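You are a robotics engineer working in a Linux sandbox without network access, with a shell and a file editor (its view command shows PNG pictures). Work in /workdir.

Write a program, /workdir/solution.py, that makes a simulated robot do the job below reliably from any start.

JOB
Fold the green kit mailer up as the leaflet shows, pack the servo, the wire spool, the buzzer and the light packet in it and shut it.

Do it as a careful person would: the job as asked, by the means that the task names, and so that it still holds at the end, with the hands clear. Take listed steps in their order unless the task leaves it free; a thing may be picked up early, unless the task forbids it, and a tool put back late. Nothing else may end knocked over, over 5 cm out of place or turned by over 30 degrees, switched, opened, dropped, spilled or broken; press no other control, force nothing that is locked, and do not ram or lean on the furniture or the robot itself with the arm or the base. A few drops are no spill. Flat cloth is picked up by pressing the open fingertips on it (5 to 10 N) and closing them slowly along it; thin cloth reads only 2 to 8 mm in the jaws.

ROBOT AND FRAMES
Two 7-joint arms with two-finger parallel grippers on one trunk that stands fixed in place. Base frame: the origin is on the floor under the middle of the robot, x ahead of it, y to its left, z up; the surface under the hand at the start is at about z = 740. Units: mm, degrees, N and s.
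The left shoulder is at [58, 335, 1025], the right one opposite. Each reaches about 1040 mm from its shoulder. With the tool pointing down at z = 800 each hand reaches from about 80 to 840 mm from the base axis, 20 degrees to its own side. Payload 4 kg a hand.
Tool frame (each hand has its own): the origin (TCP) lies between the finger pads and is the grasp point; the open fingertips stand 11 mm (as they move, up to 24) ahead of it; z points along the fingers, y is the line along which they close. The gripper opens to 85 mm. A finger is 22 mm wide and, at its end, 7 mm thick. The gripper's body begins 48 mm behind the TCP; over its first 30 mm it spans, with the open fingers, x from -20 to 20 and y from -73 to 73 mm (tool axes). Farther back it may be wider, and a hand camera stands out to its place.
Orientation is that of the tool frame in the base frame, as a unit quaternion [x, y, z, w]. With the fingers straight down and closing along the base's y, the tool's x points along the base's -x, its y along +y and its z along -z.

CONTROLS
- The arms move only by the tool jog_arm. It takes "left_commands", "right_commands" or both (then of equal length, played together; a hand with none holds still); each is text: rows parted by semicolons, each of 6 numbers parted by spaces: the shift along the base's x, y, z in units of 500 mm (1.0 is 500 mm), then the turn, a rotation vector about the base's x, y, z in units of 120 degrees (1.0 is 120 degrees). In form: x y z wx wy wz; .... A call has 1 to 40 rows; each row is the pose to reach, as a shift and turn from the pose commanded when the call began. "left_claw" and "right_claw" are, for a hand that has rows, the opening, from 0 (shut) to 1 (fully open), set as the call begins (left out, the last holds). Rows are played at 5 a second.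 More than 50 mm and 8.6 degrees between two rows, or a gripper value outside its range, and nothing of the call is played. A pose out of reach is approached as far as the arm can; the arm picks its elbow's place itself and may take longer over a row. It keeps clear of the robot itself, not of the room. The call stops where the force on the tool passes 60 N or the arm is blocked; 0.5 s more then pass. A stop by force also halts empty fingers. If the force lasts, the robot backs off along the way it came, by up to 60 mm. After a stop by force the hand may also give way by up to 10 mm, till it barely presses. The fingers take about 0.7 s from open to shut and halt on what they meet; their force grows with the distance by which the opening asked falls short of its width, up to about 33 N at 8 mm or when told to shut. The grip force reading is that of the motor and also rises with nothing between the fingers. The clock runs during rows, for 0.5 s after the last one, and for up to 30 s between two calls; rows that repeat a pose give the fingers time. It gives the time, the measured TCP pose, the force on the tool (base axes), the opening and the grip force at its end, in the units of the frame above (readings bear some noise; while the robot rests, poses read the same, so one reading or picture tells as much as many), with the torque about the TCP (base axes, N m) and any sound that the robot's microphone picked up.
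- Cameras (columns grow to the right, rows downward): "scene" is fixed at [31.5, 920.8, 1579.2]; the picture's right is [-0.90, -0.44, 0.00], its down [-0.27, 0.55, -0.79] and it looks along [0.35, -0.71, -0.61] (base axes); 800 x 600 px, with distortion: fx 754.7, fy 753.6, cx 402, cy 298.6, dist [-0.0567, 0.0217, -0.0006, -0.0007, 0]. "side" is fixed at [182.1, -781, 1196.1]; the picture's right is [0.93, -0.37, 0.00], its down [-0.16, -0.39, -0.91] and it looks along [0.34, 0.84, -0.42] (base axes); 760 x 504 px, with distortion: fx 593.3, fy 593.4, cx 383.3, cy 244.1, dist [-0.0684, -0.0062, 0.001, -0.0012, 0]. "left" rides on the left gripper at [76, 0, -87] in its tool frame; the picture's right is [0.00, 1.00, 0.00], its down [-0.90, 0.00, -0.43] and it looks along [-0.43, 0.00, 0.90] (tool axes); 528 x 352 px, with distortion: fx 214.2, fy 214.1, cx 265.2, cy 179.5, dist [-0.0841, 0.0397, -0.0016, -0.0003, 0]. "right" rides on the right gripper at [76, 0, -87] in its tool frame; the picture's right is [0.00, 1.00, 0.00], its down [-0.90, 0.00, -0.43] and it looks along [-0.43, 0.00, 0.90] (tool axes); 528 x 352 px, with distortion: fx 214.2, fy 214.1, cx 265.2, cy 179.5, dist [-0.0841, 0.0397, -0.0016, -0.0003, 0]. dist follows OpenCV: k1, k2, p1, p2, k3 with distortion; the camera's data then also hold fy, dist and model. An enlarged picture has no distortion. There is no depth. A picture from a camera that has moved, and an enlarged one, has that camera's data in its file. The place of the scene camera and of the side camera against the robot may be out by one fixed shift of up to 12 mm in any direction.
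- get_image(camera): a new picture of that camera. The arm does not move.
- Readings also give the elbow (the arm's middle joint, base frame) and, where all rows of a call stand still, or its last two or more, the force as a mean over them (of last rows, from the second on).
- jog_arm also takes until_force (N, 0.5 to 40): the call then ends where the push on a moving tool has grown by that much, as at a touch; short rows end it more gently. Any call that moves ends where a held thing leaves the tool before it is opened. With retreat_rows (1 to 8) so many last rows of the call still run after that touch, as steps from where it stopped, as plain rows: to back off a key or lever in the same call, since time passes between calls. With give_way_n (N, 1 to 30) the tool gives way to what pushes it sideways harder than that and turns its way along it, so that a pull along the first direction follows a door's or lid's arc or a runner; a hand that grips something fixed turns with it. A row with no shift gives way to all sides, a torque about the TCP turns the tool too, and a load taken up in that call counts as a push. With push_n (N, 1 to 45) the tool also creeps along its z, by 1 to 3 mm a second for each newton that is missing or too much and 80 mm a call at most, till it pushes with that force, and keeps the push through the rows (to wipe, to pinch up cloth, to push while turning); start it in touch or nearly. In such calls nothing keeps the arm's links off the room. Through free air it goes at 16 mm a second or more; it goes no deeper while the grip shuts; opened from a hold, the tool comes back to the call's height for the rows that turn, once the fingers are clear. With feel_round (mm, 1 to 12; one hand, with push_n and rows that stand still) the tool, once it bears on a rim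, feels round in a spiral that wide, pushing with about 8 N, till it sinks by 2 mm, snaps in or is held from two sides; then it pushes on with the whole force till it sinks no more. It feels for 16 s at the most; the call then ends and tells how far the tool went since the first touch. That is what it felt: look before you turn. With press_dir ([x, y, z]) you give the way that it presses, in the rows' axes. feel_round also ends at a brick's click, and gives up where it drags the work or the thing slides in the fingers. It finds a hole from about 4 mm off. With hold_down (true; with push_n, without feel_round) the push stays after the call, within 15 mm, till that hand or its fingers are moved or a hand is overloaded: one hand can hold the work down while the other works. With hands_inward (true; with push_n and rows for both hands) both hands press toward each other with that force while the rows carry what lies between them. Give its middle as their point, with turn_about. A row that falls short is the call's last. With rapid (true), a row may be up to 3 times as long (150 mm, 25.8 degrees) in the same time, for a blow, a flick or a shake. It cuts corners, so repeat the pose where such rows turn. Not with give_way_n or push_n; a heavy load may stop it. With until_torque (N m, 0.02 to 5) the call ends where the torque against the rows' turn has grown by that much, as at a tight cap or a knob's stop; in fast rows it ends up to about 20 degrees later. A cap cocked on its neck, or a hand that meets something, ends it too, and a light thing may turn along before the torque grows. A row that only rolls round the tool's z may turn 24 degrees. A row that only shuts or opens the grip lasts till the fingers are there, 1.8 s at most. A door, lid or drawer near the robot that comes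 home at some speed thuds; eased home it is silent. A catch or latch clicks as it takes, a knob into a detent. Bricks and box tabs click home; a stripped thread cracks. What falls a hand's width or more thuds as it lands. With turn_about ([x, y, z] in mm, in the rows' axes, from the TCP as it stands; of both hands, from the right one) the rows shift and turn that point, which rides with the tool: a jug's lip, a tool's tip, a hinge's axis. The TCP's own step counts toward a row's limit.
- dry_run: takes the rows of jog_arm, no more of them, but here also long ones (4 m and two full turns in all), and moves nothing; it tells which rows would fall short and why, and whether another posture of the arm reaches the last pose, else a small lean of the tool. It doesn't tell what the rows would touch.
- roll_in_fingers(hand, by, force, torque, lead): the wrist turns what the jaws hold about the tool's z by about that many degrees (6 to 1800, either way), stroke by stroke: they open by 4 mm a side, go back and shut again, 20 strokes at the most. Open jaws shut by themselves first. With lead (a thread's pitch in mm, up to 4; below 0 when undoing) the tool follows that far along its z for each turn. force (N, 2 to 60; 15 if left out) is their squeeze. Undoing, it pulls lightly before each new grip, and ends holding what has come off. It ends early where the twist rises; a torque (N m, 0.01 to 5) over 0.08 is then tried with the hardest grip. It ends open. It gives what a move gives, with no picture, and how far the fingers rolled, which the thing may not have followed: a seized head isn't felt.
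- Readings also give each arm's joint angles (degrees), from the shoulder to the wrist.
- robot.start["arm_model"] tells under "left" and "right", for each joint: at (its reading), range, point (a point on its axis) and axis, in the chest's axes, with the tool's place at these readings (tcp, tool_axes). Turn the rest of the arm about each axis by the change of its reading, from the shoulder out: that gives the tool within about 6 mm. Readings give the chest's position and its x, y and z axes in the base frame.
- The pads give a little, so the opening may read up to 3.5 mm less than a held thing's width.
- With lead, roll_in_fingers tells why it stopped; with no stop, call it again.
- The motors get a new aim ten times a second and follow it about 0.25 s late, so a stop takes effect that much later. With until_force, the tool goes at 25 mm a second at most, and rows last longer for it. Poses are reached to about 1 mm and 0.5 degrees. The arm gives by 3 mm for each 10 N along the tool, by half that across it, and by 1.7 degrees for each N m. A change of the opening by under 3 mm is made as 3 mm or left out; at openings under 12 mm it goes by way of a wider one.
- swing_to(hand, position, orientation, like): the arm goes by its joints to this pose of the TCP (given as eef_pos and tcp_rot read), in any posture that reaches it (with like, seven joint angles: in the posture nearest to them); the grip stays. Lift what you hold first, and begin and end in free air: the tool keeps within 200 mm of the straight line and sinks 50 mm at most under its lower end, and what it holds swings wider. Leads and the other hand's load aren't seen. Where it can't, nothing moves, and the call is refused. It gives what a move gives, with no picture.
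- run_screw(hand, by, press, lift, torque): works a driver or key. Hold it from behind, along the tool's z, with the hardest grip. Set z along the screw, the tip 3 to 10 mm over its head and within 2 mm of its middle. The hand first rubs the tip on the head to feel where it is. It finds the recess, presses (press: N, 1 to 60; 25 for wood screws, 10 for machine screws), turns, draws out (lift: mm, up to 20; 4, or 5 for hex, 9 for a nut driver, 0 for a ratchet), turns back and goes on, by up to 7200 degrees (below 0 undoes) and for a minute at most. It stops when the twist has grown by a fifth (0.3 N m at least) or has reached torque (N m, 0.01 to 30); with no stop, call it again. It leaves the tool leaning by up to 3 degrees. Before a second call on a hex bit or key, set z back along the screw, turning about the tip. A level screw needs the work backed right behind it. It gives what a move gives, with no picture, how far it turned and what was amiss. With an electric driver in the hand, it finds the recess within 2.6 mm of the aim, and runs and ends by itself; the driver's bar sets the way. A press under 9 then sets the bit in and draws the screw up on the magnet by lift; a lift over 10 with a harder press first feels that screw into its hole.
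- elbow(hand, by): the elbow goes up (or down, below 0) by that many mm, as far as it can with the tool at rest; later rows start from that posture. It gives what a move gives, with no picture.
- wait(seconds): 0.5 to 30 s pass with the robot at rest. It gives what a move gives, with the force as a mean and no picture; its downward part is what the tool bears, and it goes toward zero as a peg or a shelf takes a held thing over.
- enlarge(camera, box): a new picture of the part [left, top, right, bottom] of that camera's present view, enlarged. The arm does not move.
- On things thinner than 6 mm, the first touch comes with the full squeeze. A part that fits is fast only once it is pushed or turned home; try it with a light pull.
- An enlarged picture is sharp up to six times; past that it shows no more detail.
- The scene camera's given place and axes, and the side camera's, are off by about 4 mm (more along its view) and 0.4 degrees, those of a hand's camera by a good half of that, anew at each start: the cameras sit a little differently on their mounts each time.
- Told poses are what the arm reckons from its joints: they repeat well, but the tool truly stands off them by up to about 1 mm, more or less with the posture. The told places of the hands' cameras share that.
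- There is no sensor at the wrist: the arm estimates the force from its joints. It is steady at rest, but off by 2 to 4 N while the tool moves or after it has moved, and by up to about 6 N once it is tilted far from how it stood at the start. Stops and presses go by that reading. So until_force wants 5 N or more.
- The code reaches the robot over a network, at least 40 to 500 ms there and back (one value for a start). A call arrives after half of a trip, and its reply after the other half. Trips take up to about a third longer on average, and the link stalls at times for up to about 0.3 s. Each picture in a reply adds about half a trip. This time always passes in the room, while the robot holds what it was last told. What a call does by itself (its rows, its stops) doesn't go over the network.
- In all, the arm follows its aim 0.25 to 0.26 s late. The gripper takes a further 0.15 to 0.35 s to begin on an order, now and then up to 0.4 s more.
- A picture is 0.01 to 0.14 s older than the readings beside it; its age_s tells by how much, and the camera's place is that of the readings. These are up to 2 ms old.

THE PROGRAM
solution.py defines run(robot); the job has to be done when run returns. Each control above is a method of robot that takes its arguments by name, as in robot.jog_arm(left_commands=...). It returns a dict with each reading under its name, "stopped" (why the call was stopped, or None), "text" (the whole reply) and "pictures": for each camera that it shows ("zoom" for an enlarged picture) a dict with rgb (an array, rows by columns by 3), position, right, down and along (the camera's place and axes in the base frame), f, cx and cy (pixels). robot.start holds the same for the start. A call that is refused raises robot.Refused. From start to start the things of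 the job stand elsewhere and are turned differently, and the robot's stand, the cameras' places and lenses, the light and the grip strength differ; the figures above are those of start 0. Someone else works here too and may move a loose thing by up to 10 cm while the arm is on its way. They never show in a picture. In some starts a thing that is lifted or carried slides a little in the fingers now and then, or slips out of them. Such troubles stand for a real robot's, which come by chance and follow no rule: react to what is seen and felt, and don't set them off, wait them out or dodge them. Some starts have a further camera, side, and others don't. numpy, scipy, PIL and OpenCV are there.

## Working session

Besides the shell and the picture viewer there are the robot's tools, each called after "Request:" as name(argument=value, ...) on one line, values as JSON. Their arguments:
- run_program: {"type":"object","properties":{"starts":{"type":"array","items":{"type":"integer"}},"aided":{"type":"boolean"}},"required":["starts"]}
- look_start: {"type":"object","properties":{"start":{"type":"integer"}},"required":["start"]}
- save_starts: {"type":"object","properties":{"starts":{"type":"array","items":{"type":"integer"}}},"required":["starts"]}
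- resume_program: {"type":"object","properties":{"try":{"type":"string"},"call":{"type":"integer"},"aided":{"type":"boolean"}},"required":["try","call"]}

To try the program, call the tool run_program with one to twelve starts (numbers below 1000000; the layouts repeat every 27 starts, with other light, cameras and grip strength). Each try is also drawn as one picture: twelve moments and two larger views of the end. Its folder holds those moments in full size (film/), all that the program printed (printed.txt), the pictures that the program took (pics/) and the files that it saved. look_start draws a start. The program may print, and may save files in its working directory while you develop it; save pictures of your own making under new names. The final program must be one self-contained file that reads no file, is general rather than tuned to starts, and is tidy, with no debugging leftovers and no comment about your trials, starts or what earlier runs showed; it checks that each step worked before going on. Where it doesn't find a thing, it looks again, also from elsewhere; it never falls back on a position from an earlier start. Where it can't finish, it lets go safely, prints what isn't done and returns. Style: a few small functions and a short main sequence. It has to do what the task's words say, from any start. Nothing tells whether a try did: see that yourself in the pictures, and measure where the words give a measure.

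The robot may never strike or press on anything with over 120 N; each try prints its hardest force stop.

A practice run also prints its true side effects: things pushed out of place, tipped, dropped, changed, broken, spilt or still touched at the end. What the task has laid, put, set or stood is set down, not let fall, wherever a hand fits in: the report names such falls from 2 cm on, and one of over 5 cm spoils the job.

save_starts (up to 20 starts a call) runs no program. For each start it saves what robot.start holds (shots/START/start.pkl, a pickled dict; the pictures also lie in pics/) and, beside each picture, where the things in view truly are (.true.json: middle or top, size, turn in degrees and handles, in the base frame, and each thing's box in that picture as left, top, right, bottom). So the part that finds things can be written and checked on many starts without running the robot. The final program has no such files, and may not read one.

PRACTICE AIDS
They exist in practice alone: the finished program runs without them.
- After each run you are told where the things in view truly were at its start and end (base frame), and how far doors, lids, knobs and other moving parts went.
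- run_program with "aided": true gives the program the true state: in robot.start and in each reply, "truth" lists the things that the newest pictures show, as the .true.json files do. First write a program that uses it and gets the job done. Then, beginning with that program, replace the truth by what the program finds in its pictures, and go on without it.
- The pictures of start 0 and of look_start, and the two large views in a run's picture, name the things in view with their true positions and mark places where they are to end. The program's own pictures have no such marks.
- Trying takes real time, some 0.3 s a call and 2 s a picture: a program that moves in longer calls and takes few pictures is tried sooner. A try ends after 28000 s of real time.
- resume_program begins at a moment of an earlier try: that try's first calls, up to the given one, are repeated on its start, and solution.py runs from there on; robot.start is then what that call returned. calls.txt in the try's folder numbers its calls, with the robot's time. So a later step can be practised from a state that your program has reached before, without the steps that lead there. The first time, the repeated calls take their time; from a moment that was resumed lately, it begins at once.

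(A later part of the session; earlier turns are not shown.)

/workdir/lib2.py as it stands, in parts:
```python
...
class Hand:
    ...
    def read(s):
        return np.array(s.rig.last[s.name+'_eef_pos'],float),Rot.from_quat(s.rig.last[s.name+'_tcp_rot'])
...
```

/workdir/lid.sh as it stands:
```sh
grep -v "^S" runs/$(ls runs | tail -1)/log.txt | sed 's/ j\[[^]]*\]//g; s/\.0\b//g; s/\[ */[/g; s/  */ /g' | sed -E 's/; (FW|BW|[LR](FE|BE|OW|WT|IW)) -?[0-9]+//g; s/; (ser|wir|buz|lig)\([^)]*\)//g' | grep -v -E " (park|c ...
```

```bash
cd /workdir; ./lid.sh
```

```text
V 973 s001 q0.87 (452.3 -11.1 0) err(0.3 -1.1 0) L-3 TF39 LLW92 RLW90[93]
V 973 s002 q0.88 (452.3 -11.1 0) err(0.3 -1.1 0) L-3 TF39 LLW94 RLW89[93]
T [1.11732868 -1.91751484 9.89110695]
. 987 tuck_flap r -8.4 -0.2 147.7 90 0 -1 F[-1 1 5] e[-0.8 -0.2 1.9] g50
T 987 shutting : box 452 -10 yaw 0; TF 77; L 28; LLW 93; RLW 93
. 989 tuck_flap r -10.7 -0.5 129.1 90 1 -10 F[0 1 4] e[-1.3 -0.5 1.3] g50
T 989 shutting : box 452 -10 yaw 0; TF 98; L 35; LLW 93; RLW 93
. 991 tuck_flap r -13.3 -0.5 110.1 90 0 -14 F[-3 1 5] e[-1.2 -0.5 1.2] g51
T 991 shutting : box 452 -10 yaw 0; TF 111; L 45; LLW 93; RLW 93
. 993 tuck_flap r -14.9 -0.2 97.7 90 0 -16 F[-2 -1 4] e[-0.8 -0.2 0.8] g50
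T 993 shutting : box 452 -10 yaw 0; TF 115; L 46; LLW 93; RLW 93
. 995 tuck_flap r -17.1 -0.4 89.7 89 0 -16 F[0 0 7] e[0.6 -0.4 2.9] g52
T 995 shutting : box 452 -10 yaw 0; TF 115; L 53; LLW 94; RLW 93
! 997 tuck_flap r -22.6 0.2 79.9 89 0 -16 F[1 0 3] e[0. 0. 0.] g51 stopped in row 3 (right hand): the held thing left the tool; the commanded pose is now the measured one
. 998 tuck_flap r -23.6 -0.1 78.4 90 -0 -16 F[-1 3 6] e[-0.5 -0.1 1.9] g51 l -13.7 121.7 30.1 -1 31 -1 F[-3 4 17] e[1.3 -2. 9.6] g86
T 998 shutting : box 452 -10 yaw 0; TF 109; L 65; LLW 108; RLW 93
. 1001 shut_lid r -40.3 -0.6 89.2 90 0 -0 F[5 1 3] e[1.6 -0.6 1.5] g50
T 1001 entered : box 450 -11 yaw -1; TF 104; L 67; LLW 109; RLW 93
. 1003 let_go l -26.8 176.9 119.3 -0 31 -7 F[-1 1 -2] e[0. 0.8 -0.2] g85
. 1008 shut_lid r -43.5 -0.6 57.7 90 0 -1 F[2 3 12] e[2.7 -0.6 3.5] g51
T 1008 pressed : box 450 -11 yaw -1; L 91; TF 88; LLW 94; RLW 93
. 1022 shut_lid r -44.9 -1.9 176.6 90 0 0 F[-1 1 1] e[0.2 -1.8 -1.1] g49
V 1036 s006 q0.90 (449.9 -12.3 -0.9) err(-0.1 -1.3 0.1) L92 LLW94 RLW89[93]
```

```bash
cd /workdir && cat final.sh && ./final.sh && wc -l solution.py && awk 'length>120' solution.py | wc -l && grep -n "#dev\|debug\|truth" solution.py | head
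```

```text
cd /workdir
python3 - <<'P'
import re
parts=[open('src/%s.py'%n).read() for n in ('a_motion','b_vision','c_steps')]
text='\n\n\n'.join('\n'.join(l for l in p.split('\n') if not l.endswith('#dev')).strip('\n') for p in parts)+'\n'
open('solution.py','w').write(text)
print(len(text.split('\n')),'lines; longest',max(map(len,text.split('\n'))))
P
grep -n -E "dev|log\(|note\(|open\(|truth|pickle" solution.py; date
1362 lines; longest 120
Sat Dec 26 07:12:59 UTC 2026
1361 solution.py
0
```

```bash
cd /workdir && cat src/c_steps.py
```

```text
# ---------------------------------------------------------------- common moves

PARK = vec(-10, 255, 160)                   # beside the box, clear of the raised lid
VIEW = np.r_[PARK, 0, 35, 0]                # there, with the camera on the box
VIEW_POSTURE = [-58, 54, -80, 116, 30, 50, 146]


def travel(hand, pose, gap=None, height=150):
    """Rise, cross over and stop above `pose`."""
    now = hand.pose()
    pose = np.r_[pose, now[len(pose):]]
    over = np.r_[pose[:2], max(height, pose[2]), pose[3:]]
    start = vec(*now[:2], max(over[2], now[2]))
    hand.go(start, start, over, over, pose, gap=gap, fast=True)


def park(*hands, angles=VIEW[3:], gap=None):
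    """Go out to the side, and undo any drift of the elbow there."""
    def way(now):
        return vec(now[0], max(PARK[1], now[1]), max(now[2], 60)), PARK, np.r_[PARK, angles]

    hands[0].rig.go({hand: way(hand.pose()) for hand in hands}, gap, fast=True)
    for hand in hands:
        if angles[0] == 0 and abs(hand.reading('joint angles')[2] - VIEW_POSTURE[2]) > 15:
            hand.swing(VIEW_POSTURE)


def withdraw(hand, distance):
    """Waypoints that draw the hand back along its fingers."""
    now = hand.pose(actual=True)
    along = tool_axes(now[3:])[2]
    return now[:3] - along * 6, now[:3] - along * distance


def let_go(rig):
    """Take the holding hand away, tilted clear of the lid."""
    hand, rig.holder = rig.holder, None
    if hand:
        now = hand.pose(actual=True)
        along = tool_axes(now[3:])[2]
        hand.go(now[:3] - along * 6, *[now - np.r_[along * far + AHEAD * 12, 0, 0, 6] for far in (60, 105)])
        park(hand)


def retreat(rig):
    """Let go of everything and get both hands clear."""
    rig.holder = None
    for hand in sorted(rig.hands, key=Hand.force):
        for _ in range(3):
            hand.aim = hand.measured()
            now = hand.pose()
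            with suppress(Failed, rig.robot.Refused):
                if now[1] < 250 or now[2] < 150:
                    hand.go(now, now, now, gap=hand.gap() + 14)
                    hand.go(*withdraw(hand, 110))
                park(hand)
                break


def press(hand, pose, depth, gap, height=150, swerve=0):
    """Come in along the fingers until they touch at `pose`, then bear down by `depth`.

    Until it is low, the hand stays `swerve` degrees nearer to the robot, away from the lid.
    """
    along = tool_axes(pose[3:])[2]

    def back(distance):
        return np.r_[pose[:3] - along * distance, pose[3:]] - swerve * distance / 70 * vec(2, 0, 0, 0, 0, 1)

    travel(hand, back(70), gap, height)
    if pose[3] <= 180 and hand.reading('joint angles')[2] > -10:
        hand.swing([10, 45, -45, 100, 30, 50, 115 - pose[3]])
    down = np.r_[(along * [0.55, 0.55, 0] - UP) * depth, 0, 0, 0]
    hand.go(back(12), back(2), pose + down / 2, pose + down, pose + down)
    if hand.force() < depth:
        raise Failed('the %s hand found nothing to hold down' % hand.name)


def hold(hand, u, w, angles, gap, depth, height=150, swerve=0):
    """Pin flat card to the table with the fingertips."""
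    x, y, z = tool_axes(angles)
    lift = CARD + abs(x[2]) * 11 + abs(y[2]) * (5 + gap / 2)
    press(hand, np.r_[vec(u, w, lift) + z * shortening(gap), angles], depth, gap, height, swerve)


def see_held(hand):
    """Look at the mailer once the other hand has it, which is only right if the mailer has stayed put."""
    before = hand.rig.place
    see(hand)
    if np.linalg.norm(hand.rig.place - before) > 15:
        raise Failed('the mailer has moved')


def insist(hand, tries):
    """Make up for the arm's give, so that the finger really gets to where it was sent."""
    goal = hand.pose()[:3]
    for _ in range(tries):
        missing = goal - hand.pose(actual=True)[:3]
        if np.linalg.norm(missing) < 2 or hand.force() > 32:
            return
        further = hand.pose()[:3] + 0.8 * missing
        hand.go(further, further, step=4)


def lies_at(rig, x):
    return np.all(abs(rig.place - [x, 0, 0]) < [9, 20, 4])


def slide(rig, x, u, w):
    """Slide the mailer to x, square before the robot, with a fingertip of each hand on its flat sides."""
    hands = rig.hands
    above = vec(u, w, max(hand.pose()[2] for hand in hands), 0, 0, 12)
    rig.go({hand: (above, above, vec(u, w, 30), vec(u, w, 30)) for hand in hands}, gap=0, fast=True)
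    rig.go({hand: [vec(u, w, z) for z in (14, 6, -2, -2)] for hand in hands})
    shift, turn = rig.to_box(vec(x, 0, TABLE)) * 1.18, -rig.place[2] * 1.18     # the fingers creep on the card
    parts = np.linspace(0, 1, int(max(abs(turn) / 2, np.linalg.norm(shift) / 9)) + 2)[1:]

    def finger(hand, part):
        turned = turn * part ** 1.5
        point = shift * part + about('z', turned).apply([u, w * hand.side, -2])
        return np.r_[point * [1, hand.side, 1], hand.side * turned]

    rig.go({hand: [finger(hand, part) for part in (*parts, 1)] for hand in hands})
    rig.go({hand: (finger(hand, 1)[:3] + UP * 10, finger(hand, 1)[:3] + UP * 74) for hand in hands})
    rig.place = vec(x, 0, 0)
    rig.state.update(zip(PLACE, rig.place))
    park(*hands)
    see(*hands)
    return lies_at(rig, x)


def pry(hand, edge, top, rest, preload=9, height=70):
    """Lift a flat panel by its cut edge with one finger pad, so that it stays a little off the table.

    edge(angle, out, up) is the hand's pose at the edge. Returns the table's height as the finger felt it.
    """
    for _ in range(4):
        travel(hand, edge(0, 9, 25), 85, height)
        hand.go(*[edge(0, 9, z) for z in (10, 3, -2, -2)])
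        level = hand.pose(actual=True)[2] - edge(0, 0, 0)[2] - 0.5
        hand.go(edge(0, 4, level - 1.5), edge(0, -preload, level - 1.5), edge(0, -preload, level - 4.5),
                edge(0, -preload, level - 4.5), step=4)
        hand.go(*[edge(angle, -preload, level) for angle in np.linspace(0, top, 9)])
        note(hand.rig, 'pried')  #dev
        if np.linalg.norm(hand.give()[:2]) > 1.7:
            back = [edge(angle, -preload, level) for angle in np.linspace(top, rest, 5)[1:]]
            hand.go(*back, edge(rest, 0, level), edge(rest, 10, level))
            return level
        hand.go(edge(top, 5, 15))
        preload += 1
    raise Failed('a panel could not be lifted off the table')


# ---------------------------------------------------------------- front and back walls

def past_upright(angle):
    """Where a fingertip, level with the hinge's axis at 0, bears on a wall that is bent past upright."""
    reach = np.interp(angle, (90, 125, 158), (51, 56, 48))
    return HINGE + reach * cos(angle) + CARD / 2 * sin(angle) + 11, reach * sin(angle) - CARD / 2 * cos(angle)


def overbend(hand, on_wall):
    """Bend a wall far enough that it springs back to upright."""
    hand.go(*[on_wall(angle) for angle in (90, 100, 110, 120, 130, 137, 143, 149, 153, 153)])
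    insist(hand, 3)
    note(hand.rig, 'overbent')  #dev
    hand.rig.wait(5)
    hand.go(*[on_wall(angle) for angle in (145, 130, 115, 100, 90, 80)])


def raise_front(rig):
    holder, hand, w = rig.left, rig.right, 25
    hold(holder, 14, 15, (180, 0, 25), 85, 17)
    see_held(hand)
    rig.expect(front=rig.state['front'])

    def edge(angle, out, up):
        point = vec(-HINGE - (WALL + out) * cos(angle), w, (WALL + out) * sin(angle) + up)
        return pad_at(point, (90, 0, -2.5), 85, -AHEAD)

    def under(angle):
        reach = WALL - np.interp(angle, (20, 45), (6, 3))
        return vec(-HINGE - reach * cos(angle) - 12.4, w, max(3, WALL * sin(angle) - 12))

    def on_wall(angle):
        u, z = past_upright(angle)
        return vec(-u, w, z)

    if rig.state['front'] < 12:
        hand.go(vec(-80, 200, 130, 90, 0, 0), fast=True)
        pry(hand, edge, 35, 12)
        hand.go(edge(12, 10, 40), vec(-142, w, 45, 0, 0, -8), gap=0)
    else:
        hand.go(vec(-142, 200, 130, 0, 0, -8), vec(-142, w, 100), vec(-142, w, 45), gap=0)
    hand.go(vec(-140, w, 3), *[under(angle) for angle in (13, 20, 28, 36, 45, 55, 65, 77, 90)], step=12)
    overbend(hand, on_wall)
    hand.go(vec(-95, w, 55), vec(-95, w, 100), vec(-70, 200, 130))
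    park(hand)
    holder.go(*withdraw(holder, 130))
    rig.expect(front=90, left_front_ear=-27, right_front_ear=-27)
    see(hand)
    return rig.state['front'] > 70


def lift_lid(rig):
    """Raise the back wall by the lid's wing, with the wing's far edge between the open fingers."""
    holder, hand = rig.left, rig.right
    hold(holder, -8, -15, (0, 0, -12), 85, 16, height=125)
    see_held(hand)
    rig.expect(back=rig.state['back'], lid=rig.state['lid'])

    def wing(angle, out, up, deep=0, sag=None):
        slope = angle + (np.interp(angle, (0, 30, 90, 130), (0, 13, 13, 5)) if sag is None else sag)
        u, z = HINGE + WALL * cos(angle) + 92.5 * cos(slope), WALL * sin(angle) + 92.5 * sin(slope) + up
        deep = deep and np.interp(angle, (9, 40, 90, 125), (deep, 20, 20, 55))
        yaw = np.interp(angle, (0, 35, 80), (110, 106, 90))
        if slope < 90:
            point = vec(u, 114, z - deep) + vec(sin(yaw), -cos(yaw), 0) * out
        else:
            point = vec(u - deep * cos(slope), np.interp(angle, (90, 125), (114, 104)), z - deep * sin(slope))
        return pad_at(point, (yaw, np.interp(angle, (40, 80), (0.9, 15)), 2.4), 85, AHEAD)

    def fork(angle, sag=None, out=None):
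        return wing(angle, np.interp(angle, (25, 55), (-4, 0)) if out is None else out, level, 15, sag)

    hand.go(vec(120, 230, 130, 110, 0, 0), fast=True)
    level = pry(hand, wing, 35, 9, preload=6, height=100)
    hand.go(fork(9, 0, 8), fork(9, 0, 1), fork(9, 0), fork(9, 0),
            *[fork(angle, min(13, (angle - 9) * 0.8)) for angle in range(12, 41, 4)],
            *[fork(angle) for angle in range(45, 71, 5)])
    note(rig, '70')  #dev
    lowered = [fork(60, 10), fork(50, 6), fork(42, 3), fork(34, 0)]
    hand.go(*lowered, fork(34, 0, 5))
    holder.go(*withdraw(holder, 90), vec(-30, 100, 100), vec(-20, 203, 100, 0, 0, 0))
    hold(holder, 0, 203, (270, 8, 0), 60, 16, height=100)
    note(rig, 'switched')  #dev
    hand.go(*lowered[::-1], *[fork(angle) for angle in (70, 78, 86, 94, 102, 110, 118, 126, 133, 133)])
    note(rig, '133')  #dev
    hand.go(*[fork(angle) for angle in (120, 108, 96, 84, 72, 62)], wing(62, 0, 50), vec(150, 230, 200))


def raise_back(rig):
    holder, hand = rig.left, rig.right
    if rig.state['back'] < 40:
        lift_lid(rig)
        park(hand, gap=0)
        rig.expect(back=58, lid=-8, flap=0, left_back_ear=-15, right_back_ear=-15)
    else:
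        park(*rig.hands, gap=0)
        hold(holder, 0, 203, (270, 8, 0), 60, 16, height=100)
    see(hand)
    if rig.state['back'] < 40:
        raise Failed('the back wall does not stay up')

    def on_wall(angle):
        u, z = past_upright(angle)
        return vec(u, 30, z, 180, 0, np.interp(angle, (95, 135), (24, 8)))

    hand.go(vec(165, 240, 130, 180, 0, 24), fast=True)
    hand.go(vec(165, 30, 55), vec(130, 30, 50), vec(100, 30, 50), on_wall(80))
    overbend(hand, on_wall)
    hand.go(vec(110, 30, 55), vec(120, 260, 80))
    holder.go(*withdraw(holder, 110))
    park(*rig.hands)
    rig.expect(back=91, lid=0, left_back_ear=-35, right_back_ear=-35)
    see(*rig.hands)
    return rig.state['back'] > 72


def centre(rig):
    """Bring the mailer out to where the hands reach its sides."""
    return lies_at(rig, BENCH[0]) or slide(rig, BENCH[0], -12, 195)


# ---------------------------------------------------------------- ears and side walls

def work_side(hand):
    """See to it that the other hand holds the floor down, and look at the mailer."""
    rig, other = hand.rig, hand.rig.other(hand)
    if rig.holder is not other:
        let_go(rig)
        see(*rig.hands)
        park(other, angles=(270, 12, -6), gap=0)
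        hold(other, -9, 50, (270, 12, 0), 0, 14, height=100, swerve=6)
        rig.holder = other
        see_held(hand)


def sweep(hand, hinge, end, start, top, dwell):
    """Push a panel that swings on an upright crease from `start` to `top` degrees with a leaning finger."""
    def finger(angle, out=0):
        along, normal = vec(-end * sin(angle), cos(angle), 0), vec(end * cos(angle), sin(angle), 0)
        standoff = CARD / 2 + out + abs(normal[0]) * 11 + abs(normal[1]) * 4.2
        tilt = np.interp(angle, (90, 150), (0, -8)) if hinge[2] > WALL else 0
        return np.r_[hinge + along * np.interp(angle, (45, 100), (41, 36)) + normal * standoff, 0, 56, tilt]

    first = finger(start, 8)
    behind = first + [end * 28, 25, 10, 0, 0, 0]
    clear = behind + [0, 60, 50, 0, 0, 0]
    hand.go(vec(hand.pose()[0], *clear[1:]), clear, gap=0, fast=True)
    hand.go(behind, first, *[finger(angle) for angle in np.arange(start, top, 12)], finger(top))
    note(hand.rig, 'swept')  #dev
    hand.rig.wait(dwell)
    away = finger(60)[:3] + [0, 75, 50]
    hand.go(*[finger(angle) for angle in np.arange(top - 15, 60, -15)], finger(60), away)


def fold_ears(hand):
    work_side(hand)
    for end, ear in (-1, 'front_ear'), (1, 'back_ear'):
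        if hand.angle(ear) < 50:
            sweep(hand, vec(end * 58.5, 95, 21), end, -42, 147, 3)
    park(hand)
    hand.expect(front_ear=83, back_ear=83)
    see(hand)
    return min(hand.angle('front_ear'), hand.angle('back_ear')) > 50


def raise_side(hand):
    """Pry the inner wall off the table, get a finger under it and swing the side up."""
    work_side(hand)
    hand.expect(outer_wall=hand.angle('outer_wall'), inner_wall=hand.angle('inner_wall'))

    def edge(angle, out, up):
        return pad_at(vec(0, 165 + (WALL + out) * cos(angle), (WALL + out) * sin(angle) + up), (0, 2.5, 0), 85, OUT)

    def under(w, z, tilt=0):
        return pad_at(vec(0, w, z), (0, 45, tilt), 85, OUT)

    def arc(angle):
        reach = np.interp(angle, (60, 112), (109, 104))
        return under(98.5 + reach * cos(angle), 1.4 + reach * sin(angle), np.interp(angle, (30, 70), (0, -8)))

    if hand.angle('outer_wall') < 8:
        pry(hand, edge, 42, 15, preload=7, height=100)
        hand.go(edge(15, 14, 10))
    hand.go(under(245, 25), under(240, 7), under(226, 7), under(217, 7), under(208, 8), gap=85)
    hand.go(*[arc(angle) for angle in (*range(8, 49, 6), *range(49, 113, 7))])
    note(hand.rig, 'side')  #dev
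    hand.go(*[arc(angle) for angle in range(105, 41, -9)], under(215, 110), under(235, 120))
    park(hand)
    hand.expect(outer_wall=43, wall_top=12, inner_wall=9)
    see(hand)
    return hand.angle('outer_wall') > 25


def roll(hand):
    """Curl the inner wall over with the inner finger, squeeze it upright and drag it down till its tabs click."""
    def over(w, z):
        return pad_at(vec(0, w, z), (0, 45, -8), 62, -OUT)

    def astride(z, lean, gap, tilt=-8):
        return pad_at(vec(0, 100.5, z), (0, lean, tilt), gap, OUT)

    hand.go(over(200, 130), over(200, 110), over(190, 88), gap=62)
    hand.go(over(150, 90), over(130, 98), over(110, 103), over(88, 104), over(68, 99), astride(47, 45, 62), step=12)
< truncated lines 357-449 >
...d)
    survey(rig)
    seen = spot_anywhere(rig, part)
    park(*rig.hands)
    raise Failed('the %s %s' % (part.name, 'has moved' if seen else 'is not seen'))


def grip_pose(point, yaw, tilt):
    """Pose with the jaws along `yaw` and the hand tilted about that line."""
    angles = (about('z', yaw) * about('y', tilt)).as_euler('zyx', degrees=True)
    return np.r_[point, yaw + (angles[0] - yaw + 180) % 360 - 180, -angles[2], angles[1]]


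def clear_of_box(pose, gap):
    x, y, z = tool_axes(pose[3:])
    balls = np.array(finger_balls(gap) + WRIST_BALLS)
    centres = pose[:3] + balls[:, :3] @ [x, y, -z]
    return all(np.all(np.linalg.norm(centres - np.clip(centres, low, high), axis=1) > balls[:, 3])
               for low, high in OBSTACLES)


def plan_grip(hand, part, any_way, near=60):
    """The grip that the part is packed with, or else any in reach, as (pose, tilt, width); or None.

    Of the two ways round, the one whose yaw is nearer to `near` is taken.
    """
    rig = hand.rig
    point, along = rig.to_box(part.place) * [1, hand.side, 1], hand.side * (part.yaw - rig.place[2]) + 90
    ways = [(yaw, part.length) for yaw in (0, 90, 45, 135)] if part.round else [(along, part.length)]
    ways += [(along + 90, part.width)] * (any_way and not part.round)
    for tilt in (0, 14, -14, 24, -24, 35, -35) if any_way else [part.tilt]:
        for yaw, width in ways:
            low = 4 + 11 * abs(sin(tilt)) - shortening(width)
            pose = grip_pose(point + UP * low, near + (yaw - near + 90) % 180 - 90, tilt)
            if hand.reaches(pose) and (not walls_up(rig) or clear_of_box(pose, width + 20)):
                return pose, tilt, width
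    return None


def grasp(hand, part, any_way):
    """Close the fingers on a part, after a last look from close by. Returns the grip as from `plan_grip`."""
    def short_of(pose, distance):
        return pose - np.r_[tool_axes(pose[3:])[2] * distance, 0, 0, 0]

    expected, grip = part.place, plan_grip(hand, part, any_way)
    if not grip:
        raise Failed('the %s cannot be gripped where it lies' % part.name)
    travel(hand, short_of(grip[0], 60), grip[2] + 20, 110)
    if not spot(hand.rig, [look(hand)], part, expected, 130, trust=0.16) or np.linalg.norm(part.place - expected) > 15:
        raise Failed('the %s has moved' % part.name)
    closer = plan_grip(hand, part, any_way, grip[0][3])
    grip = closer if closer and closer[1:] == grip[1:] else grip
    hand.go(*[short_of(grip[0], distance) for distance in (42, 22, 9, 0, 0)])
    hand.go(*[grip[0]] * 4, gap=part.width - 18)
    if not part.width - 10 < hand.gap() < grip[2] + 8:
        raise Failed('the fingers missed the %s' % part.name)
    return grip


def feel_down(hand, pose, heights):
    """Come down to `pose` by these heights above it, and stop at a touch."""
    for up in heights:
        hand.go(*[np.r_[pose[:3] + UP * up, pose[3:]]] * 2)
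        if hand.give()[2] > 3:
            return


def carry(hand, part, target, any_way=False):
    """Pick a part up and set it down at `target` (u, w) with the jaws along w.

    The part travels low, and rises only to pass the rim of the box.
    """
    rig, inwards = hand.rig, target[1] < 95
    start, tilt, _ = grasp(hand, part, any_way)
    low = 38
    end = grip_pose(vec(*target, start[2] + CARD * inwards + 0.3), 0, tilt)
    over = np.r_[(end[:3] - tool_axes(end[3:])[2] * 20 * inwards)[:2], 78 if inwards else low, end[3:]]
    way = [vec(start[0], max(start[1], 220), low)] * int(walls_up(rig))
    if inwards:
        way += [np.r_[over[0], max(start[1], 220), low, end[3:]], vec(over[0], 185, low), vec(over[0], 165, over[2])]
    kept = hand.go(start[:3] + UP * 10, vec(*start[:2], low), *way, over, over, carrying=part.width - 10)
    if kept:
        feel_down(hand, end, (25, 16, 8, 0))
    now = hand.pose()
    part.place = rig.to_base(now[:3] * [1, hand.side, 0])
    hand.go(now, now, now, gap=hand.gap() + 9)
    hand.go(now[:3] + UP * 25, vec(*(over if kept else now)[:2], max(110, now[2] + 25)))
    note(rig, part.name)  #dev
    if not kept:
        raise Failed('the %s slipped' % part.name)


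def set_aside(hand, part):
    """Move a part to a bare spot beside the mailer."""
    rig = hand.rig
    view = [view for view in rig.overview if view.name == hand.name][-1]

    def cost(place):
        patch = cv2.GaussianBlur(view.plan(view.rgb, rig.state, place, 48, 0), (0, 0), 3)
        crowded = any(np.linalg.norm(other.place - place) < 95 for other in rig.parts if other is not part)
        return np.ptp(patch, axis=(0, 1)).max() / view.white + crowded + np.linalg.norm(place - part.place) / 1500

    place = min((vec(x, y * hand.side, TABLE) for x in range(470, 651, 30) for y in (355, 395, 435)), key=cost)
    carry(hand, part, rig.to_box(place)[:2] * [1, hand.side], any_way=True)


def nearer_hand(rig, part):
    return rig.left if part.place[1] > 0 else rig.right


def make_room(rig, part):
    """Move a part out of the space that the mailer and the hands need."""
    def out_of_the_way():
        x, y, _ = part.place
        return abs(y) > (320 if x < 600 else 230) and plan_grip(hand, part, False)

    hand = nearer_hand(rig, part)
    if not out_of_the_way():
        find(hand, part)
        set_aside(hand, part)
        find(hand, part)
    return out_of_the_way()


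def square(rig):
    """Slide the flat blank to where both hands reach its walls.

    The finger that pries the front wall must land on the table, or else pass well outside its edge.
    """
    rig.place, edge = vec(*[rig.state[key] for key in PLACE]), table_edge(rig, rig.overview[:2])
    log('E', 0, 'edge', edge)  #dev
    return slide(rig, np.clip(edge + (146 if edge < 260 else 84), 325, 440), 0, 150)


def steady_box(hand):
    """See to it that the other hand presses on top of a side wall, clear of the lid, and look at the mailer."""
    rig, other = hand.rig, hand.rig.other(hand)
    if rig.holder is not other:
        see(*rig.hands)
        press(other, pad_at(vec(-15, 97, 66), (0, 30, 0), 85, -OUT), 13, 85, 130)
        rig.holder = other
        see_held(hand)


def drag(hand, part):
    """Slide a part to its place in the box with the fingertips on its top."""
    def on_top(point, z):
        tilt = np.interp(point[0], (-25, 26), (-4, -17))
        return vec(*point, z + 11 * sin(-tilt), 0, 0, tilt)

    rig = hand.rig
    middle = rig.to_box(part.place)[:2] * [1, hand.side]
    start = np.clip(middle, (-36, -58), (30, 58))
    steady_box(hand)
    travel(hand, on_top(start, 80), 0, 110)
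    feel_down(hand, on_top(start, CARD + part.height), range(37, -6, -6))
    level = hand.pose(actual=True)[2] - on_top(start, 0)[2] - 4
    end = start + part.target * [1, hand.side] - middle
    hand.go(on_top(start, level), on_top(end, level), on_top(end, level + 12), on_top(end, 110), step=8)
    note(rig, part.name)  #dev
    let_go(rig)
    find(hand, part)
    park(hand)


def tidy(rig, part):
    """Bring a part that fell into the box to the nearer place of its row, clear of where the lid's flaps go in."""
    if rig.to_box(part.place)[1] * part.target[1] < 0:
        for other in rig.parts:
            other.target = other.target * [1, -1]
    for _ in range(3):
        if np.any(abs(rig.to_box(part.place)[:2] - part.target) > [6, 12]):
            drag(nearer_hand(rig, part), part)


def pack(rig, part):
    """Put a part into the box, and see from above that it lies there."""
    let_go(rig)
    rig.expect(False, front=90, back=90)
    hand = nearer_hand(rig, part)
    see(hand)
    find(hand, part)
    if not in_box(rig, part):
        if not plan_grip(hand, part, False):
            set_aside(hand, part)
            find(hand, part)
        carry(hand, part, part.target * [1, hand.side])
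        find(hand, part)
    park(hand)
    if in_box(rig, part):
        tidy(rig, part)
    return in_box(rig, part)


# ---------------------------------------------------------------- the lid

def pinch_front(hand):
    """Take hold of the front wall, so that the box cannot turn."""
    grip = vec(-HINGE - 1.5, 4, 38, 90, 10, 0)
    hand.go(np.r_[PARK, grip[3:]], grip + [0, 20, 122, 0, 0, 0], gap=30, fast=True)
    hand.go(grip[:3] + [0, 8, 45], grip, grip)
    hand.go(*[grip] * 4, gap=0)
    hand.go(*[grip[:3] - UP * 6] * 2)


def lid_point(lean, along=LID):
    """A point on the lid when it leans forward of upright by `lean`."""
    return vec(HINGE - along * sin(lean), 0, CARD / 2 + WALL + along * cos(lean))


def come_over(hand, pose, gap):
    """Come in from the side at the height of `pose`."""
    hand.go(vec(*PARK[:2], pose[2]), np.r_[pose[0], 200, pose[2:]], pose, pose, gap=gap, fast=True)


def fold_wing(hand):
    rig, holder = hand.rig, hand.rig.other(hand)
    see(*rig.hands)
    pinch_front(holder)
    see_held(hand)
    hand.expect(wing=92)
    sweep(hand, lid_point(rig.state['lid'], 46) + OUT * 86.5, 1, -8, 168, 4)
    park(hand)
    holder.go(*[holder.pose()] * 3, gap=30)
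    holder.go(*withdraw(holder, 140))
    park(holder)
    see(*rig.hands)
    return hand.angle('wing') > 75


def crease_flap(hand):
    """Pinch the tuck flap from above and bend it forward."""
    rig = hand.rig
    steady_box(hand)
    start = rig.state['lid']

    def pinch(lean, flap, along=21):
        return np.r_[lid_point(lean) + vec(-along * sin(flap), 20, along * cos(flap)), 90, 0, -flap]

    come_over(hand, pinch(start, start, 85), 45)
    hand.go(pinch(start, start, 45), pinch(start, start))
    hand.go(*[pinch(start, start)] * 4, gap=0)
    bend = [pinch(start + (-18 - start) * part, start + (62 - start) * part) for part in np.linspace(0, 1, 12)]
    hand.go(*bend)
    note(rig, 'creased')  #dev
    hand.go(*[pinch(-18 + 12 * part, 62 - 24 * part) for part in np.linspace(0, 1, 4)])
    clear = pinch(-6, 38, 85)
    hand.go(*[pinch(-6, 38)] * 3, clear, np.r_[clear[:5], 0], gap=45)
    park(hand)
    rig.expect(flap=41)
    see(hand)
    return rig.state['flap'] > 25


def reopen_lid(hand):
    """Get a finger under the flap of a half shut lid, and bend the lid back until it stays upright."""
    rig = hand.rig
    rig.expect(flap=70)
    see(hand)
    start, flap = rig.state['lid'], rig.state['flap']

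    def under(lean, out=0, w=62):
        heading = lean + flap
        normal = vec(cos(heading), 0, sin(heading))
        point = lid_point(lean) + 36 * vec(-sin(heading), 0, cos(heading)) - normal * (13 + out) + OUT * w
        return np.r_[point, 0, 56, 0]

    hand.go(under(start, 14, 150), under(start, 14, 150), gap=0, fast=True)
    hand.go(under(start, 14), *[under(lean) for lean in np.linspace(start, -42, 14)], step=20)
    note(rig, 'reopened')  #dev
    rig.wait(3)
    hand.go(*[under(lean) for lean in (-28, -14, 0, 12)], under(12, 0, 150))
    park(hand)
    rig.expect(lid=0)
    see(hand)


def tuck_flap(hand, gap):
    """Steer the flap in behind the front wall with the nearer finger, which brings the lid along."""
    def on_flap(lean, flap, out=0):
        heading = lean + flap
        tilt = np.interp(heading, (35, 105, 140, 165), (15, 0, -12, -16))
        out += CARD / 2 + 7 * max(0, sin(90 - tilt - heading))
        point = lid_point(lean) + 38 * vec(-sin(heading), 0, cos(heading)) + out * vec(cos(heading), 0, sin(heading))
        return pad_at(point, (90, 0, tilt), gap, -AHEAD)

    lean, flap = hand.rig.state['lid'], hand.rig.state['flap']
    come_over(hand, on_flap(lean, flap, 10) + np.r_[UP * 50, 0, 0, 0], gap)
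    hand.go(on_flap(lean, flap, 10), on_flap(lean, flap), on_flap(lean + 15, flap + 8),
            on_flap(24, flap + 20), on_flap(29, max(80, flap + 25)), step=8)
    note(hand.rig, 'shutting')  #dev
    for angles in (36, 99), (46, 110), (53, 114), (59, 113), (65, 109):
        firm = on_flap(*angles) - np.r_[hand.give()[0], np.zeros(5)]
        hand.go(firm, firm, step=6)
        note(hand.rig, 'shutting')  #dev
    peek(hand.rig)  #dev
    if hand.force() > 14:
        raise Failed('the tuck flap has landed on the front wall')


def shut_lid(hand):
    """Tuck the flap in, take the holding hand out of the lid's way and press the lid home with the farther finger."""
    def on_lid(lean, along=78, tilt=0):
        return pad_at(lid_point(lean, along) + vec(cos(lean), 0, sin(lean)) * CARD / 2, (90, 0, tilt), gap, AHEAD)

    rig, gap = hand.rig, 50
    steady_box(hand)
    if rig.state['lid'] > 66:
        come_over(hand, on_lid(45), gap)
    else:
        if rig.state['lid'] > 15:
            reopen_lid(hand)
        tuck_flap(hand, gap)
        hand.go(on_lid(70, 66, -10), on_lid(71), step=5)
    note(rig, 'entered')  #dev
    let_go(rig)
    hand.go(*[on_lid(lean) for lean in (72, 80, 88, 96, 96)], step=5)
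    note(rig, 'pressed')  #dev
    peek(rig)  #dev
    rig.wait(10)
    hand.go(*withdraw(hand, 120))
    park(hand)
    rig.wait(8)
    rig.expect(lid=90)
    rig.expect(False, flap=108)     # out of sight in the box, so that only the lid shapes the outline
    see(*rig.hands)
    peek(rig)  #dev
    return rig.state['lid'] > 88


# ---------------------------------------------------------------- the job

def attempt(rig, step, *arguments):
    """Make a step until its own check says that it has worked."""
    for _ in range(6):
        try:
            if step(*arguments):
                return True
            log('!', '%.0f' % rig.reply['time_s'], 'CHECK FAILED', step.__name__)  #dev
        except (Failed, rig.robot.Refused) as trouble:
            print('Trouble:', trouble)
            log('!', '%.0f' % rig.reply['time_s'], 'TROUBLE', step.__name__, trouble)  #dev
            retreat(rig)
    return False


def run(robot):
    rig = Rig(robot)
    begin(rig)  #dev
    left, right = rig.hands
    steps = [
        ('find the mailer and the parts', find_all, rig),
        *[('move the %s aside' % part.name, make_room, rig, part) for part in rig.parts],
        ('square the blank', square, rig),
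        ('raise the front wall', raise_front, rig),
        ('raise the back wall', raise_back, rig),
        ('centre the mailer', centre, rig),
        *[('fold the %s ears in' % hand.name, fold_ears, hand) for hand in (right, left)],
        *[('raise the %s side' % hand.name, raise_side, hand) for hand in (left, right)],
        *[('roll the %s side in' % hand.name, roll_side, hand) for hand in (right, left)],
        *[('pack the %s' % part.name, pack, rig, part) for part in rig.parts],
        *[('bend the %s wing' % hand.name, fold_wing, hand) for hand in (left, right)],
        ('bend the tuck flap', crease_flap, right),
        ('shut the lid', shut_lid, right),
    ]
    steps = select(rig, steps)  #dev
    for number, (what, step, *arguments) in enumerate(steps):
        checkpoint(rig, what)  #dev
        if not attempt(rig, step, *arguments):
            retreat(rig)
            print('Not done:', '; '.join(name for name, *_ in steps[number:]))
            return
    print('The mailer is folded, packed and shut.')
```

```bash
cd /workdir && cp solution.py old/final_v3.py && python3 -m pyflakes solution.py 2>&1 | head; python3 -c "import ast;ast.parse(open('solution.py').read())"; cat ends.py; ls tries 2>/dev/null | tail -3; ls; df -h /workdir | tail -1
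```

```text
python3.13: No module named pyflakes
import sys,glob,cv2,numpy as np,json
ims=[]
for d in sorted(glob.glob('runs/%s_*'%sys.argv[1])):
    row=[]
    for side in 'left','right':
        f=sorted(glob.glob(d+'/pics/*_%s.png'%side))[-1]; im=cv2.imread(f); b,g,r=im.astype(float).transpose(2,0,1)
        m=((g>1.2*np.maximum(r,b)+3)).astype('u1'); m=cv2.morphologyEx(m,cv2.MORPH_CLOSE,np.ones((7,7)))
        n,l,s,c=cv2.connectedComponentsWithStats(m); k=1+np.argmax(s[1:,4]); x,y=(s[k,:2]+s[k,2:4]/2).astype(int)
        row.append(cv2.resize(cv2.getRectSubPix(im,(140,130),(float(x),float(y))),(224,208),interpolation=cv2.INTER_CUBIC))
    im=np.hstack(row); cv2.putText(im,d.split('start')[-1],(3,16),0,0.6,(0,0,255),2); ims.append(im)
while len(ims)%3: ims.append(np.zeros_like(ims[0]))
cv2.imwrite('pics/m.png',np.vstack([np.hstack(ims[i:i+3]) for i in range(0,len(ims),3)]))
b.sh
build.sh
cal.pk
cams7.py
ed.py
ends.py
exp.py
fake.py
fake2.py
fake3.py
final.sh
gshape.py
items.py
jl.py
last.sh
lg.sh
lib0.py
lib1.py
lib2.py
lid.sh
m2.py
mont.py
off.py
old
ortho.py
pics
runs
shots
solution.py
src
start0
steps.py
steps_a.py
steps_b.py
t1.py
t10.py
t11.py
t12.py
t13.py
t14.py
t15.py
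t16.py
t17.py
t2.py
t3.py
t4.py
t5.py
t6.py
t7.py
t8.py
t9.py
t_truth.py
tk.sh
tl.sh
vlib.py
x_drop.py
x_first.py
x_miss.py
x_peek.py
x_res.py
x_res2.py
x_set.py
x_tuck.py
/dev/vda        252G  5.6G   76G   7% /
```

Request:
run_program(starts=[20013,20014,20015,20016,20017,20018,20019,20020,20021,20022,20023,20024])

```text
start 20013: the program ran to its end; ended at 881 s after 383 calls; force stops 0; side effects: none; picture: runs/065_start20013/film.png
truly, at the start (base frame, mm): green kit mailer middle [449.0, 9.0, 741.0], turned -116.0 degrees; servo middle [594.0, 271.0, 749.0], turned -177.0 degrees; green kit mailer inside top [453.0, 8.0, 743.0], turned -116.0 degrees; wire spool middle [617.0, 391.0, 750.0], turned 46.0 degrees; buzzer middle [610.0, -266.0, 748.0], turned 90.0 degrees; light packet middle [374.0, -277.0, 749.0], turned -44.0 degrees; green kit mailer left inner wall middle [536.0, 188.0, 741.0], turned to 0.0 degrees (shut 90.0, open 0.0); green kit mailer left wall top middle [522.0, 158.0, 741.0], turned to 0.0 degrees (shut 90.0, open 0.0); green kit mailer left front ear middle [424.0, 155.0, 741.0], turned to -0.0 degrees (shut 90.0, open 0.0); green kit mailer left outer wall middle [506.0, 126.0, 741.0], turned to -0.0 degrees (shut 90.0, open 0.0); green kit mailer right back ear middle [475.0, -136.0, 741.0], turned to 0.0 degrees (shut 90.0, open 0.0); green kit mailer right wall top middle [377.0, -139.0, 741.0], turned to 0.0 degrees (shut 90.0, open 0.0); green kit mailer right outer wall middle [393.0, -108.0, 741.0], turned to -0.0 degrees (shut 90.0, open 0.0); green kit mailer right inner wall middle [362.0, -170.0, 741.0], turned to 0.0 degrees (shut 90.0, open 0.0); green kit mailer left back ear middle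 [580.0, 79.0, 741.0], turned to 0.0 degrees (shut 90.0, open 0.0); green kit mailer right lid wing middle [558.0, -166.0, 741.0], turned to 0.0 degrees (shut 90.0, open 0.0)
truly, at the end (base frame, mm): green kit mailer middle [446.0, -5.0, 741.0], turned -91.0 degrees; servo middle [475.0, -39.0, 752.0], turned 92.0 degrees; green kit mailer inside top [450.0, -6.0, 743.0], turned -91.0 degrees; wire spool middle [475.0, 23.0, 753.0], turned 44.0 degrees; buzzer middle [428.0, 42.0, 751.0], turned 90.0 degrees; light packet middle [423.0, -27.0, 752.0], turned 88.0 degrees; green kit mailer right wall top middle [444.0, -101.0, 805.0], turned to 86.1 degrees (shut 90.0, open 0.0); green kit mailer left wall top middle [449.0, 90.0, 804.0], turned to 92.3 degrees (shut 90.0, open 0.0); green kit mailer right outer wall middle [444.0, -104.0, 773.0], turned to 89.6 degrees (shut 90.0, open 0.0); green kit mailer left outer wall middle [449.0, 93.0, 773.0], turned to 89.6 degrees (shut 90.0, open 0.0); green kit mailer right inner wall middle [444.0, -97.0, 774.0], turned to 93.2 degrees (shut 90.0, open 0.0); green kit mailer right front ear middle [412.0, -100.0, 772.0], turned to 89.5 degrees (shut 90.0, open 0.0); green kit mailer right back ear middle [475.0, -101.0, 771.0], turned to 89.5 degrees (shut 90.0, open 0.0); green kit mailer right lid wing middle [445.0, -91.0, 779.0], turned to 94.2 degrees (shut 90.0, open 0.0); green kit mailer left front ear middle [417.0, 90.0, 772.0], turned to 89.5 degrees (shut 90.0, open 0.0); green kit mailer left inner wall middle [449.0, 86.0, 773.0], turned to 87.0 degrees (shut 90.0, open 0.0)
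truly, parts that move: green kit mailer left inner wall turns from 90 (shut) to 0 (open) degrees: 0 at the start, 0 to 108.9 on the way, 87 at the end; green kit mailer left wall top turns from 90 (shut) to 0 (open) degrees: 0 at the start, -0.5 to 98.7 on the way, 92.3 at the end; green kit mailer left front ear turns from 90 (shut) to 0 (open) degrees: -0 at the start, -57.1 to 145.1 on the way, 89.5 at the end; green kit mailer left outer wall turns from 90 (shut) to 0 (open) degrees: -0 at the start, -0.1 to 90.4 on the way, 89.6 at the end; green kit mailer right back ear turns from 90 (shut) to 0 (open) degrees: 0 at the start, -51.5 to 143.8 on the way, 89.5 at the end; green kit mailer right wall top turns from 90 (shut) to 0 (open) degrees: 0 at the start, -0.2 to 88.2 on the way, 86.1 at the end; green kit mailer right outer wall turns from 90 (shut) to 0 (open) degrees: -0 at the start, -0.1 to 90.5 on the way, 89.6 at the end; green kit mailer right inner wall turns from 90 (shut) to 0 (open) degrees: 0 at the start, 0 to 109.6 on the way, 93.2 at the end
Trouble: the servo has moved
The mailer is folded, packed and shut.

start 20014: the program ran to its end; ended at 877 s after 391 calls; force stops 0; side effects: none; picture: runs/065_start20014/film.png
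truly, at the start (base frame, mm): green kit mailer middle [362.0, 75.0, 741.0], turned -94.0 degrees; servo middle [482.0, 383.0, 749.0], turned -99.0 degrees; green kit mailer inside top [366.0, 74.0, 743.0], turned -94.0 degrees; wire spool middle [525.0, 263.0, 750.0], turned 125.0 degrees; buzzer middle [394.0, -276.0, 748.0], turned -99.0 degrees; light packet middle [525.0, -252.0, 749.0], turned 5.0 degrees; green kit mailer right lid wing middle [529.0, -46.0, 741.0], turned to 0.0 degrees (shut 90.0, open 0.0); green kit mailer right back ear middle [441.0, -51.0, 741.0], turned to 0.0 degrees (shut 90.0, open 0.0); green kit mailer right inner wall middle [349.0, -124.0, 741.0], turned to 0.0 degrees (shut 90.0, open 0.0); green kit mailer right wall top middle [351.0, -90.0, 741.0], turned to 0.0 degrees (shut 90.0, open 0.0); green kit mailer right outer wall middle [354.0, -55.0, 741.0], turned to -0.0 degrees (shut 90.0, open 0.0); green kit mailer lid middle [536.0, 64.0, 741.0], turned to -0.0 degrees (shut 90.0, open 0.0); green kit mailer left back ear middle [456.0, 189.0, 741.0], turned to 0.0 degrees (shut 90.0, open 0.0); green kit mailer left inner wall middle [374.0, 273.0, 741.0], turned to 0.0 degrees (shut 90.0, open 0.0); green kit mailer left wall top middle [372.0, 239.0, 741.0], turned to 0.0 degrees (shut 90.0, open 0.0); green kit mailer tuck flap middle [619.0, 58.0, 741.0], turned to -0.0 degrees (shut 90.0, open 0.0)
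truly, at the end (base frame, mm): green kit mailer middle [449.0, -2.0, 741.0], turned -90.0 degrees; servo middle [476.0, -37.0, 752.0], turned -91.0 degrees; green kit mailer inside top [453.0, -2.0, 743.0], turned -90.0 degrees; wire spool middle [475.0, 28.0, 753.0], turned 125.0 degrees; buzzer middle [428.0, 44.0, 751.0], turned -100.0 degrees; light packet middle [425.0, -25.0, 752.0], turned 89.0 degrees; green kit mailer right wall top middle [449.0, -97.0, 805.0], turned to 89.5 degrees (shut 90.0, open 0.0); green kit mailer left wall top middle [449.0, 93.0, 804.0], turned to 92.0 degrees (shut 90.0, open 0.0); green kit mailer right outer wall middle [449.0, -100.0, 773.0], turned to 89.6 degrees (shut 90.0, open 0.0); green kit mailer left outer wall middle [449.0, 97.0, 773.0], turned to 89.6 degrees (shut 90.0, open 0.0); green kit mailer right front ear middle [417.0, -97.0, 772.0], turned to 89.5 degrees (shut 90.0, open 0.0); green kit mailer right inner wall middle [449.0, -93.0, 774.0], turned to 89.8 degrees (shut 90.0, open 0.0); green kit mailer right lid wing middle [450.0, -88.0, 779.0], turned to 92.4 degrees (shut 90.0, open 0.0); green kit mailer left front ear middle [417.0, 93.0, 772.0], turned to 89.5 degrees (shut 90.0, open 0.0); green kit mailer right back ear middle [480.0, -97.0, 771.0], turned to 89.5 degrees (shut 90.0, open 0.0); green kit mailer left inner wall middle [449.0, 89.0, 773.0], turned to 87.4 degrees (shut 90.0, open 0.0)
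truly, parts that move: green kit mailer right lid wing turns from 90 (shut) to 0 (open) degrees: 0 at the start, 0 to 160.1 on the way, 92.4 at the end; green kit mailer right back ear turns from 90 (shut) to 0 (open) degrees: 0 at the start, -70.3 to 144.7 on the way, 89.5 at the end; green kit mailer right inner wall turns from 90 (shut) to 0 (open) degrees: 0 at the start, 0 to 109.9 on the way, 89.8 at the end; green kit mailer right wall top turns from 90 (shut) to 0 (open) degrees: 0 at the start, -0.2 to 91 on the way, 89.5 at the end; green kit mailer right outer wall turns from 90 (shut) to 0 (open) degrees: -0 at the start, -0.1 to 90.4 on the way, 89.6 at the end; green kit mailer lid turns from 90 (shut) to 0 (open) degrees: -0 at the start, -12.8 to 91.3 on the way, 91.3 at the end; green kit mailer left back ear turns from 90 (shut) to 0 (open) degrees: 0 at the start, -70.3 to 144.2 on the way, 90 at the end; green kit mailer left inner wall turns from 90 (shut) to 0 (open) degrees: 0 at the start, 0 to 105.9 on the way, 87.4 at the end
The mailer is folded, packed and shut.

start 20015: the program ran to its end; ended at 939 s after 380 calls; force stops 0; side effects: none; picture: runs/065_start20015/film.png
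truly, at the start (base frame, mm): green kit mailer middle [405.0, -1.0, 741.0], turned -67.0 degrees; servo middle [439.0, 254.0, 749.0], turned -139.0 degrees; green kit mailer inside top [409.0, 1.0, 743.0], turned -67.0 degrees; wire spool middle [591.0, 284.0, 750.0], turned -120.0 degrees; buzzer middle [670.0, -339.0, 748.0], turned -160.0 degrees; light packet middle [618.0, -182.0, 749.0], turned -6.0 degrees; green kit mailer right inner wall middle [483.0, -184.0, 741.0], turned to 0.0 degrees (shut 90.0, open 0.0); green kit mailer right wall top middle [470.0, -153.0, 741.0], turned to 0.0 degrees (shut 90.0, open 0.0); green kit mailer right outer wall middle [456.0, -121.0, 741.0], turned to -0.0 degrees (shut 90.0, open 0.0); green kit mailer right front ear middle [372.0, -145.0, 741.0], turned to -0.0 degrees (shut 90.0, open 0.0); green kit mailer right back ear middle [532.0, -77.0, 741.0], turned to 0.0 degrees (shut 90.0, open 0.0); green kit mailer left back ear middle [438.0, 143.0, 741.0], turned to 0.0 degrees (shut 90.0, open 0.0); green kit mailer left outer wall middle [354.0, 119.0, 741.0], turned to -0.0 degrees (shut 90.0, open 0.0); green kit mailer left lid wing middle [523.0, 169.0, 741.0], turned to 0.0 degrees (shut 90.0, open 0.0); green kit mailer left wall top middle [340.0, 151.0, 741.0], turned to 0.0 degrees (shut 90.0, open 0.0); green kit mailer left inner wall middle [327.0, 182.0, 741.0], turned to 0.0 degrees (shut 90.0, open 0.0)
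truly, at the end (base frame, mm): green kit mailer middle [455.0, -8.0, 741.0], turned -90.0 degrees; servo middle [486.0, -44.0, 752.0], turned 91.0 degrees; green kit mailer inside top [459.0, -8.0, 743.0], turned -90.0 degrees; wire spool middle [484.0, 20.0, 753.0], turned -119.0 degrees; buzzer middle [431.0, 38.0, 751.0], turned -158.0 degrees; light packet middle [431.0, -31.0, 752.0], turned 89.0 degrees; green kit mailer right wall top middle [455.0, -104.0, 804.0], turned to 92.5 degrees (shut 90.0, open 0.0); green kit mailer left wall top middle [455.0, 87.0, 804.0], turned to 92.8 degrees (shut 90.0, open 0.0); green kit mailer right outer wall middle [455.0, -107.0, 773.0], turned to 89.6 degrees (shut 90.0, open 0.0); green kit mailer left outer wall middle [455.0, 90.0, 773.0], turned to 89.6 degrees (shut 90.0, open 0.0); green kit mailer right front ear middle [423.0, -103.0, 772.0], turned to 89.5 degrees (shut 90.0, open 0.0); green kit mailer left front ear middle [423.0, 87.0, 772.0], turned to 89.5 degrees (shut 90.0, open 0.0); green kit mailer right inner wall middle [455.0, -100.0, 773.0], turned to 86.8 degrees (shut 90.0, open 0.0); green kit mailer right lid wing middle [456.0, -94.0, 779.0], turned to 93.2 degrees (shut 90.0, open 0.0); green kit mailer left inner wall middle [455.0, 83.0, 773.0], turned to 86.6 degrees (shut 90.0, open 0.0); green kit mailer right back ear middle [486.0, -103.0, 771.0], turned to 89.5 degrees (shut 90.0, open 0.0)
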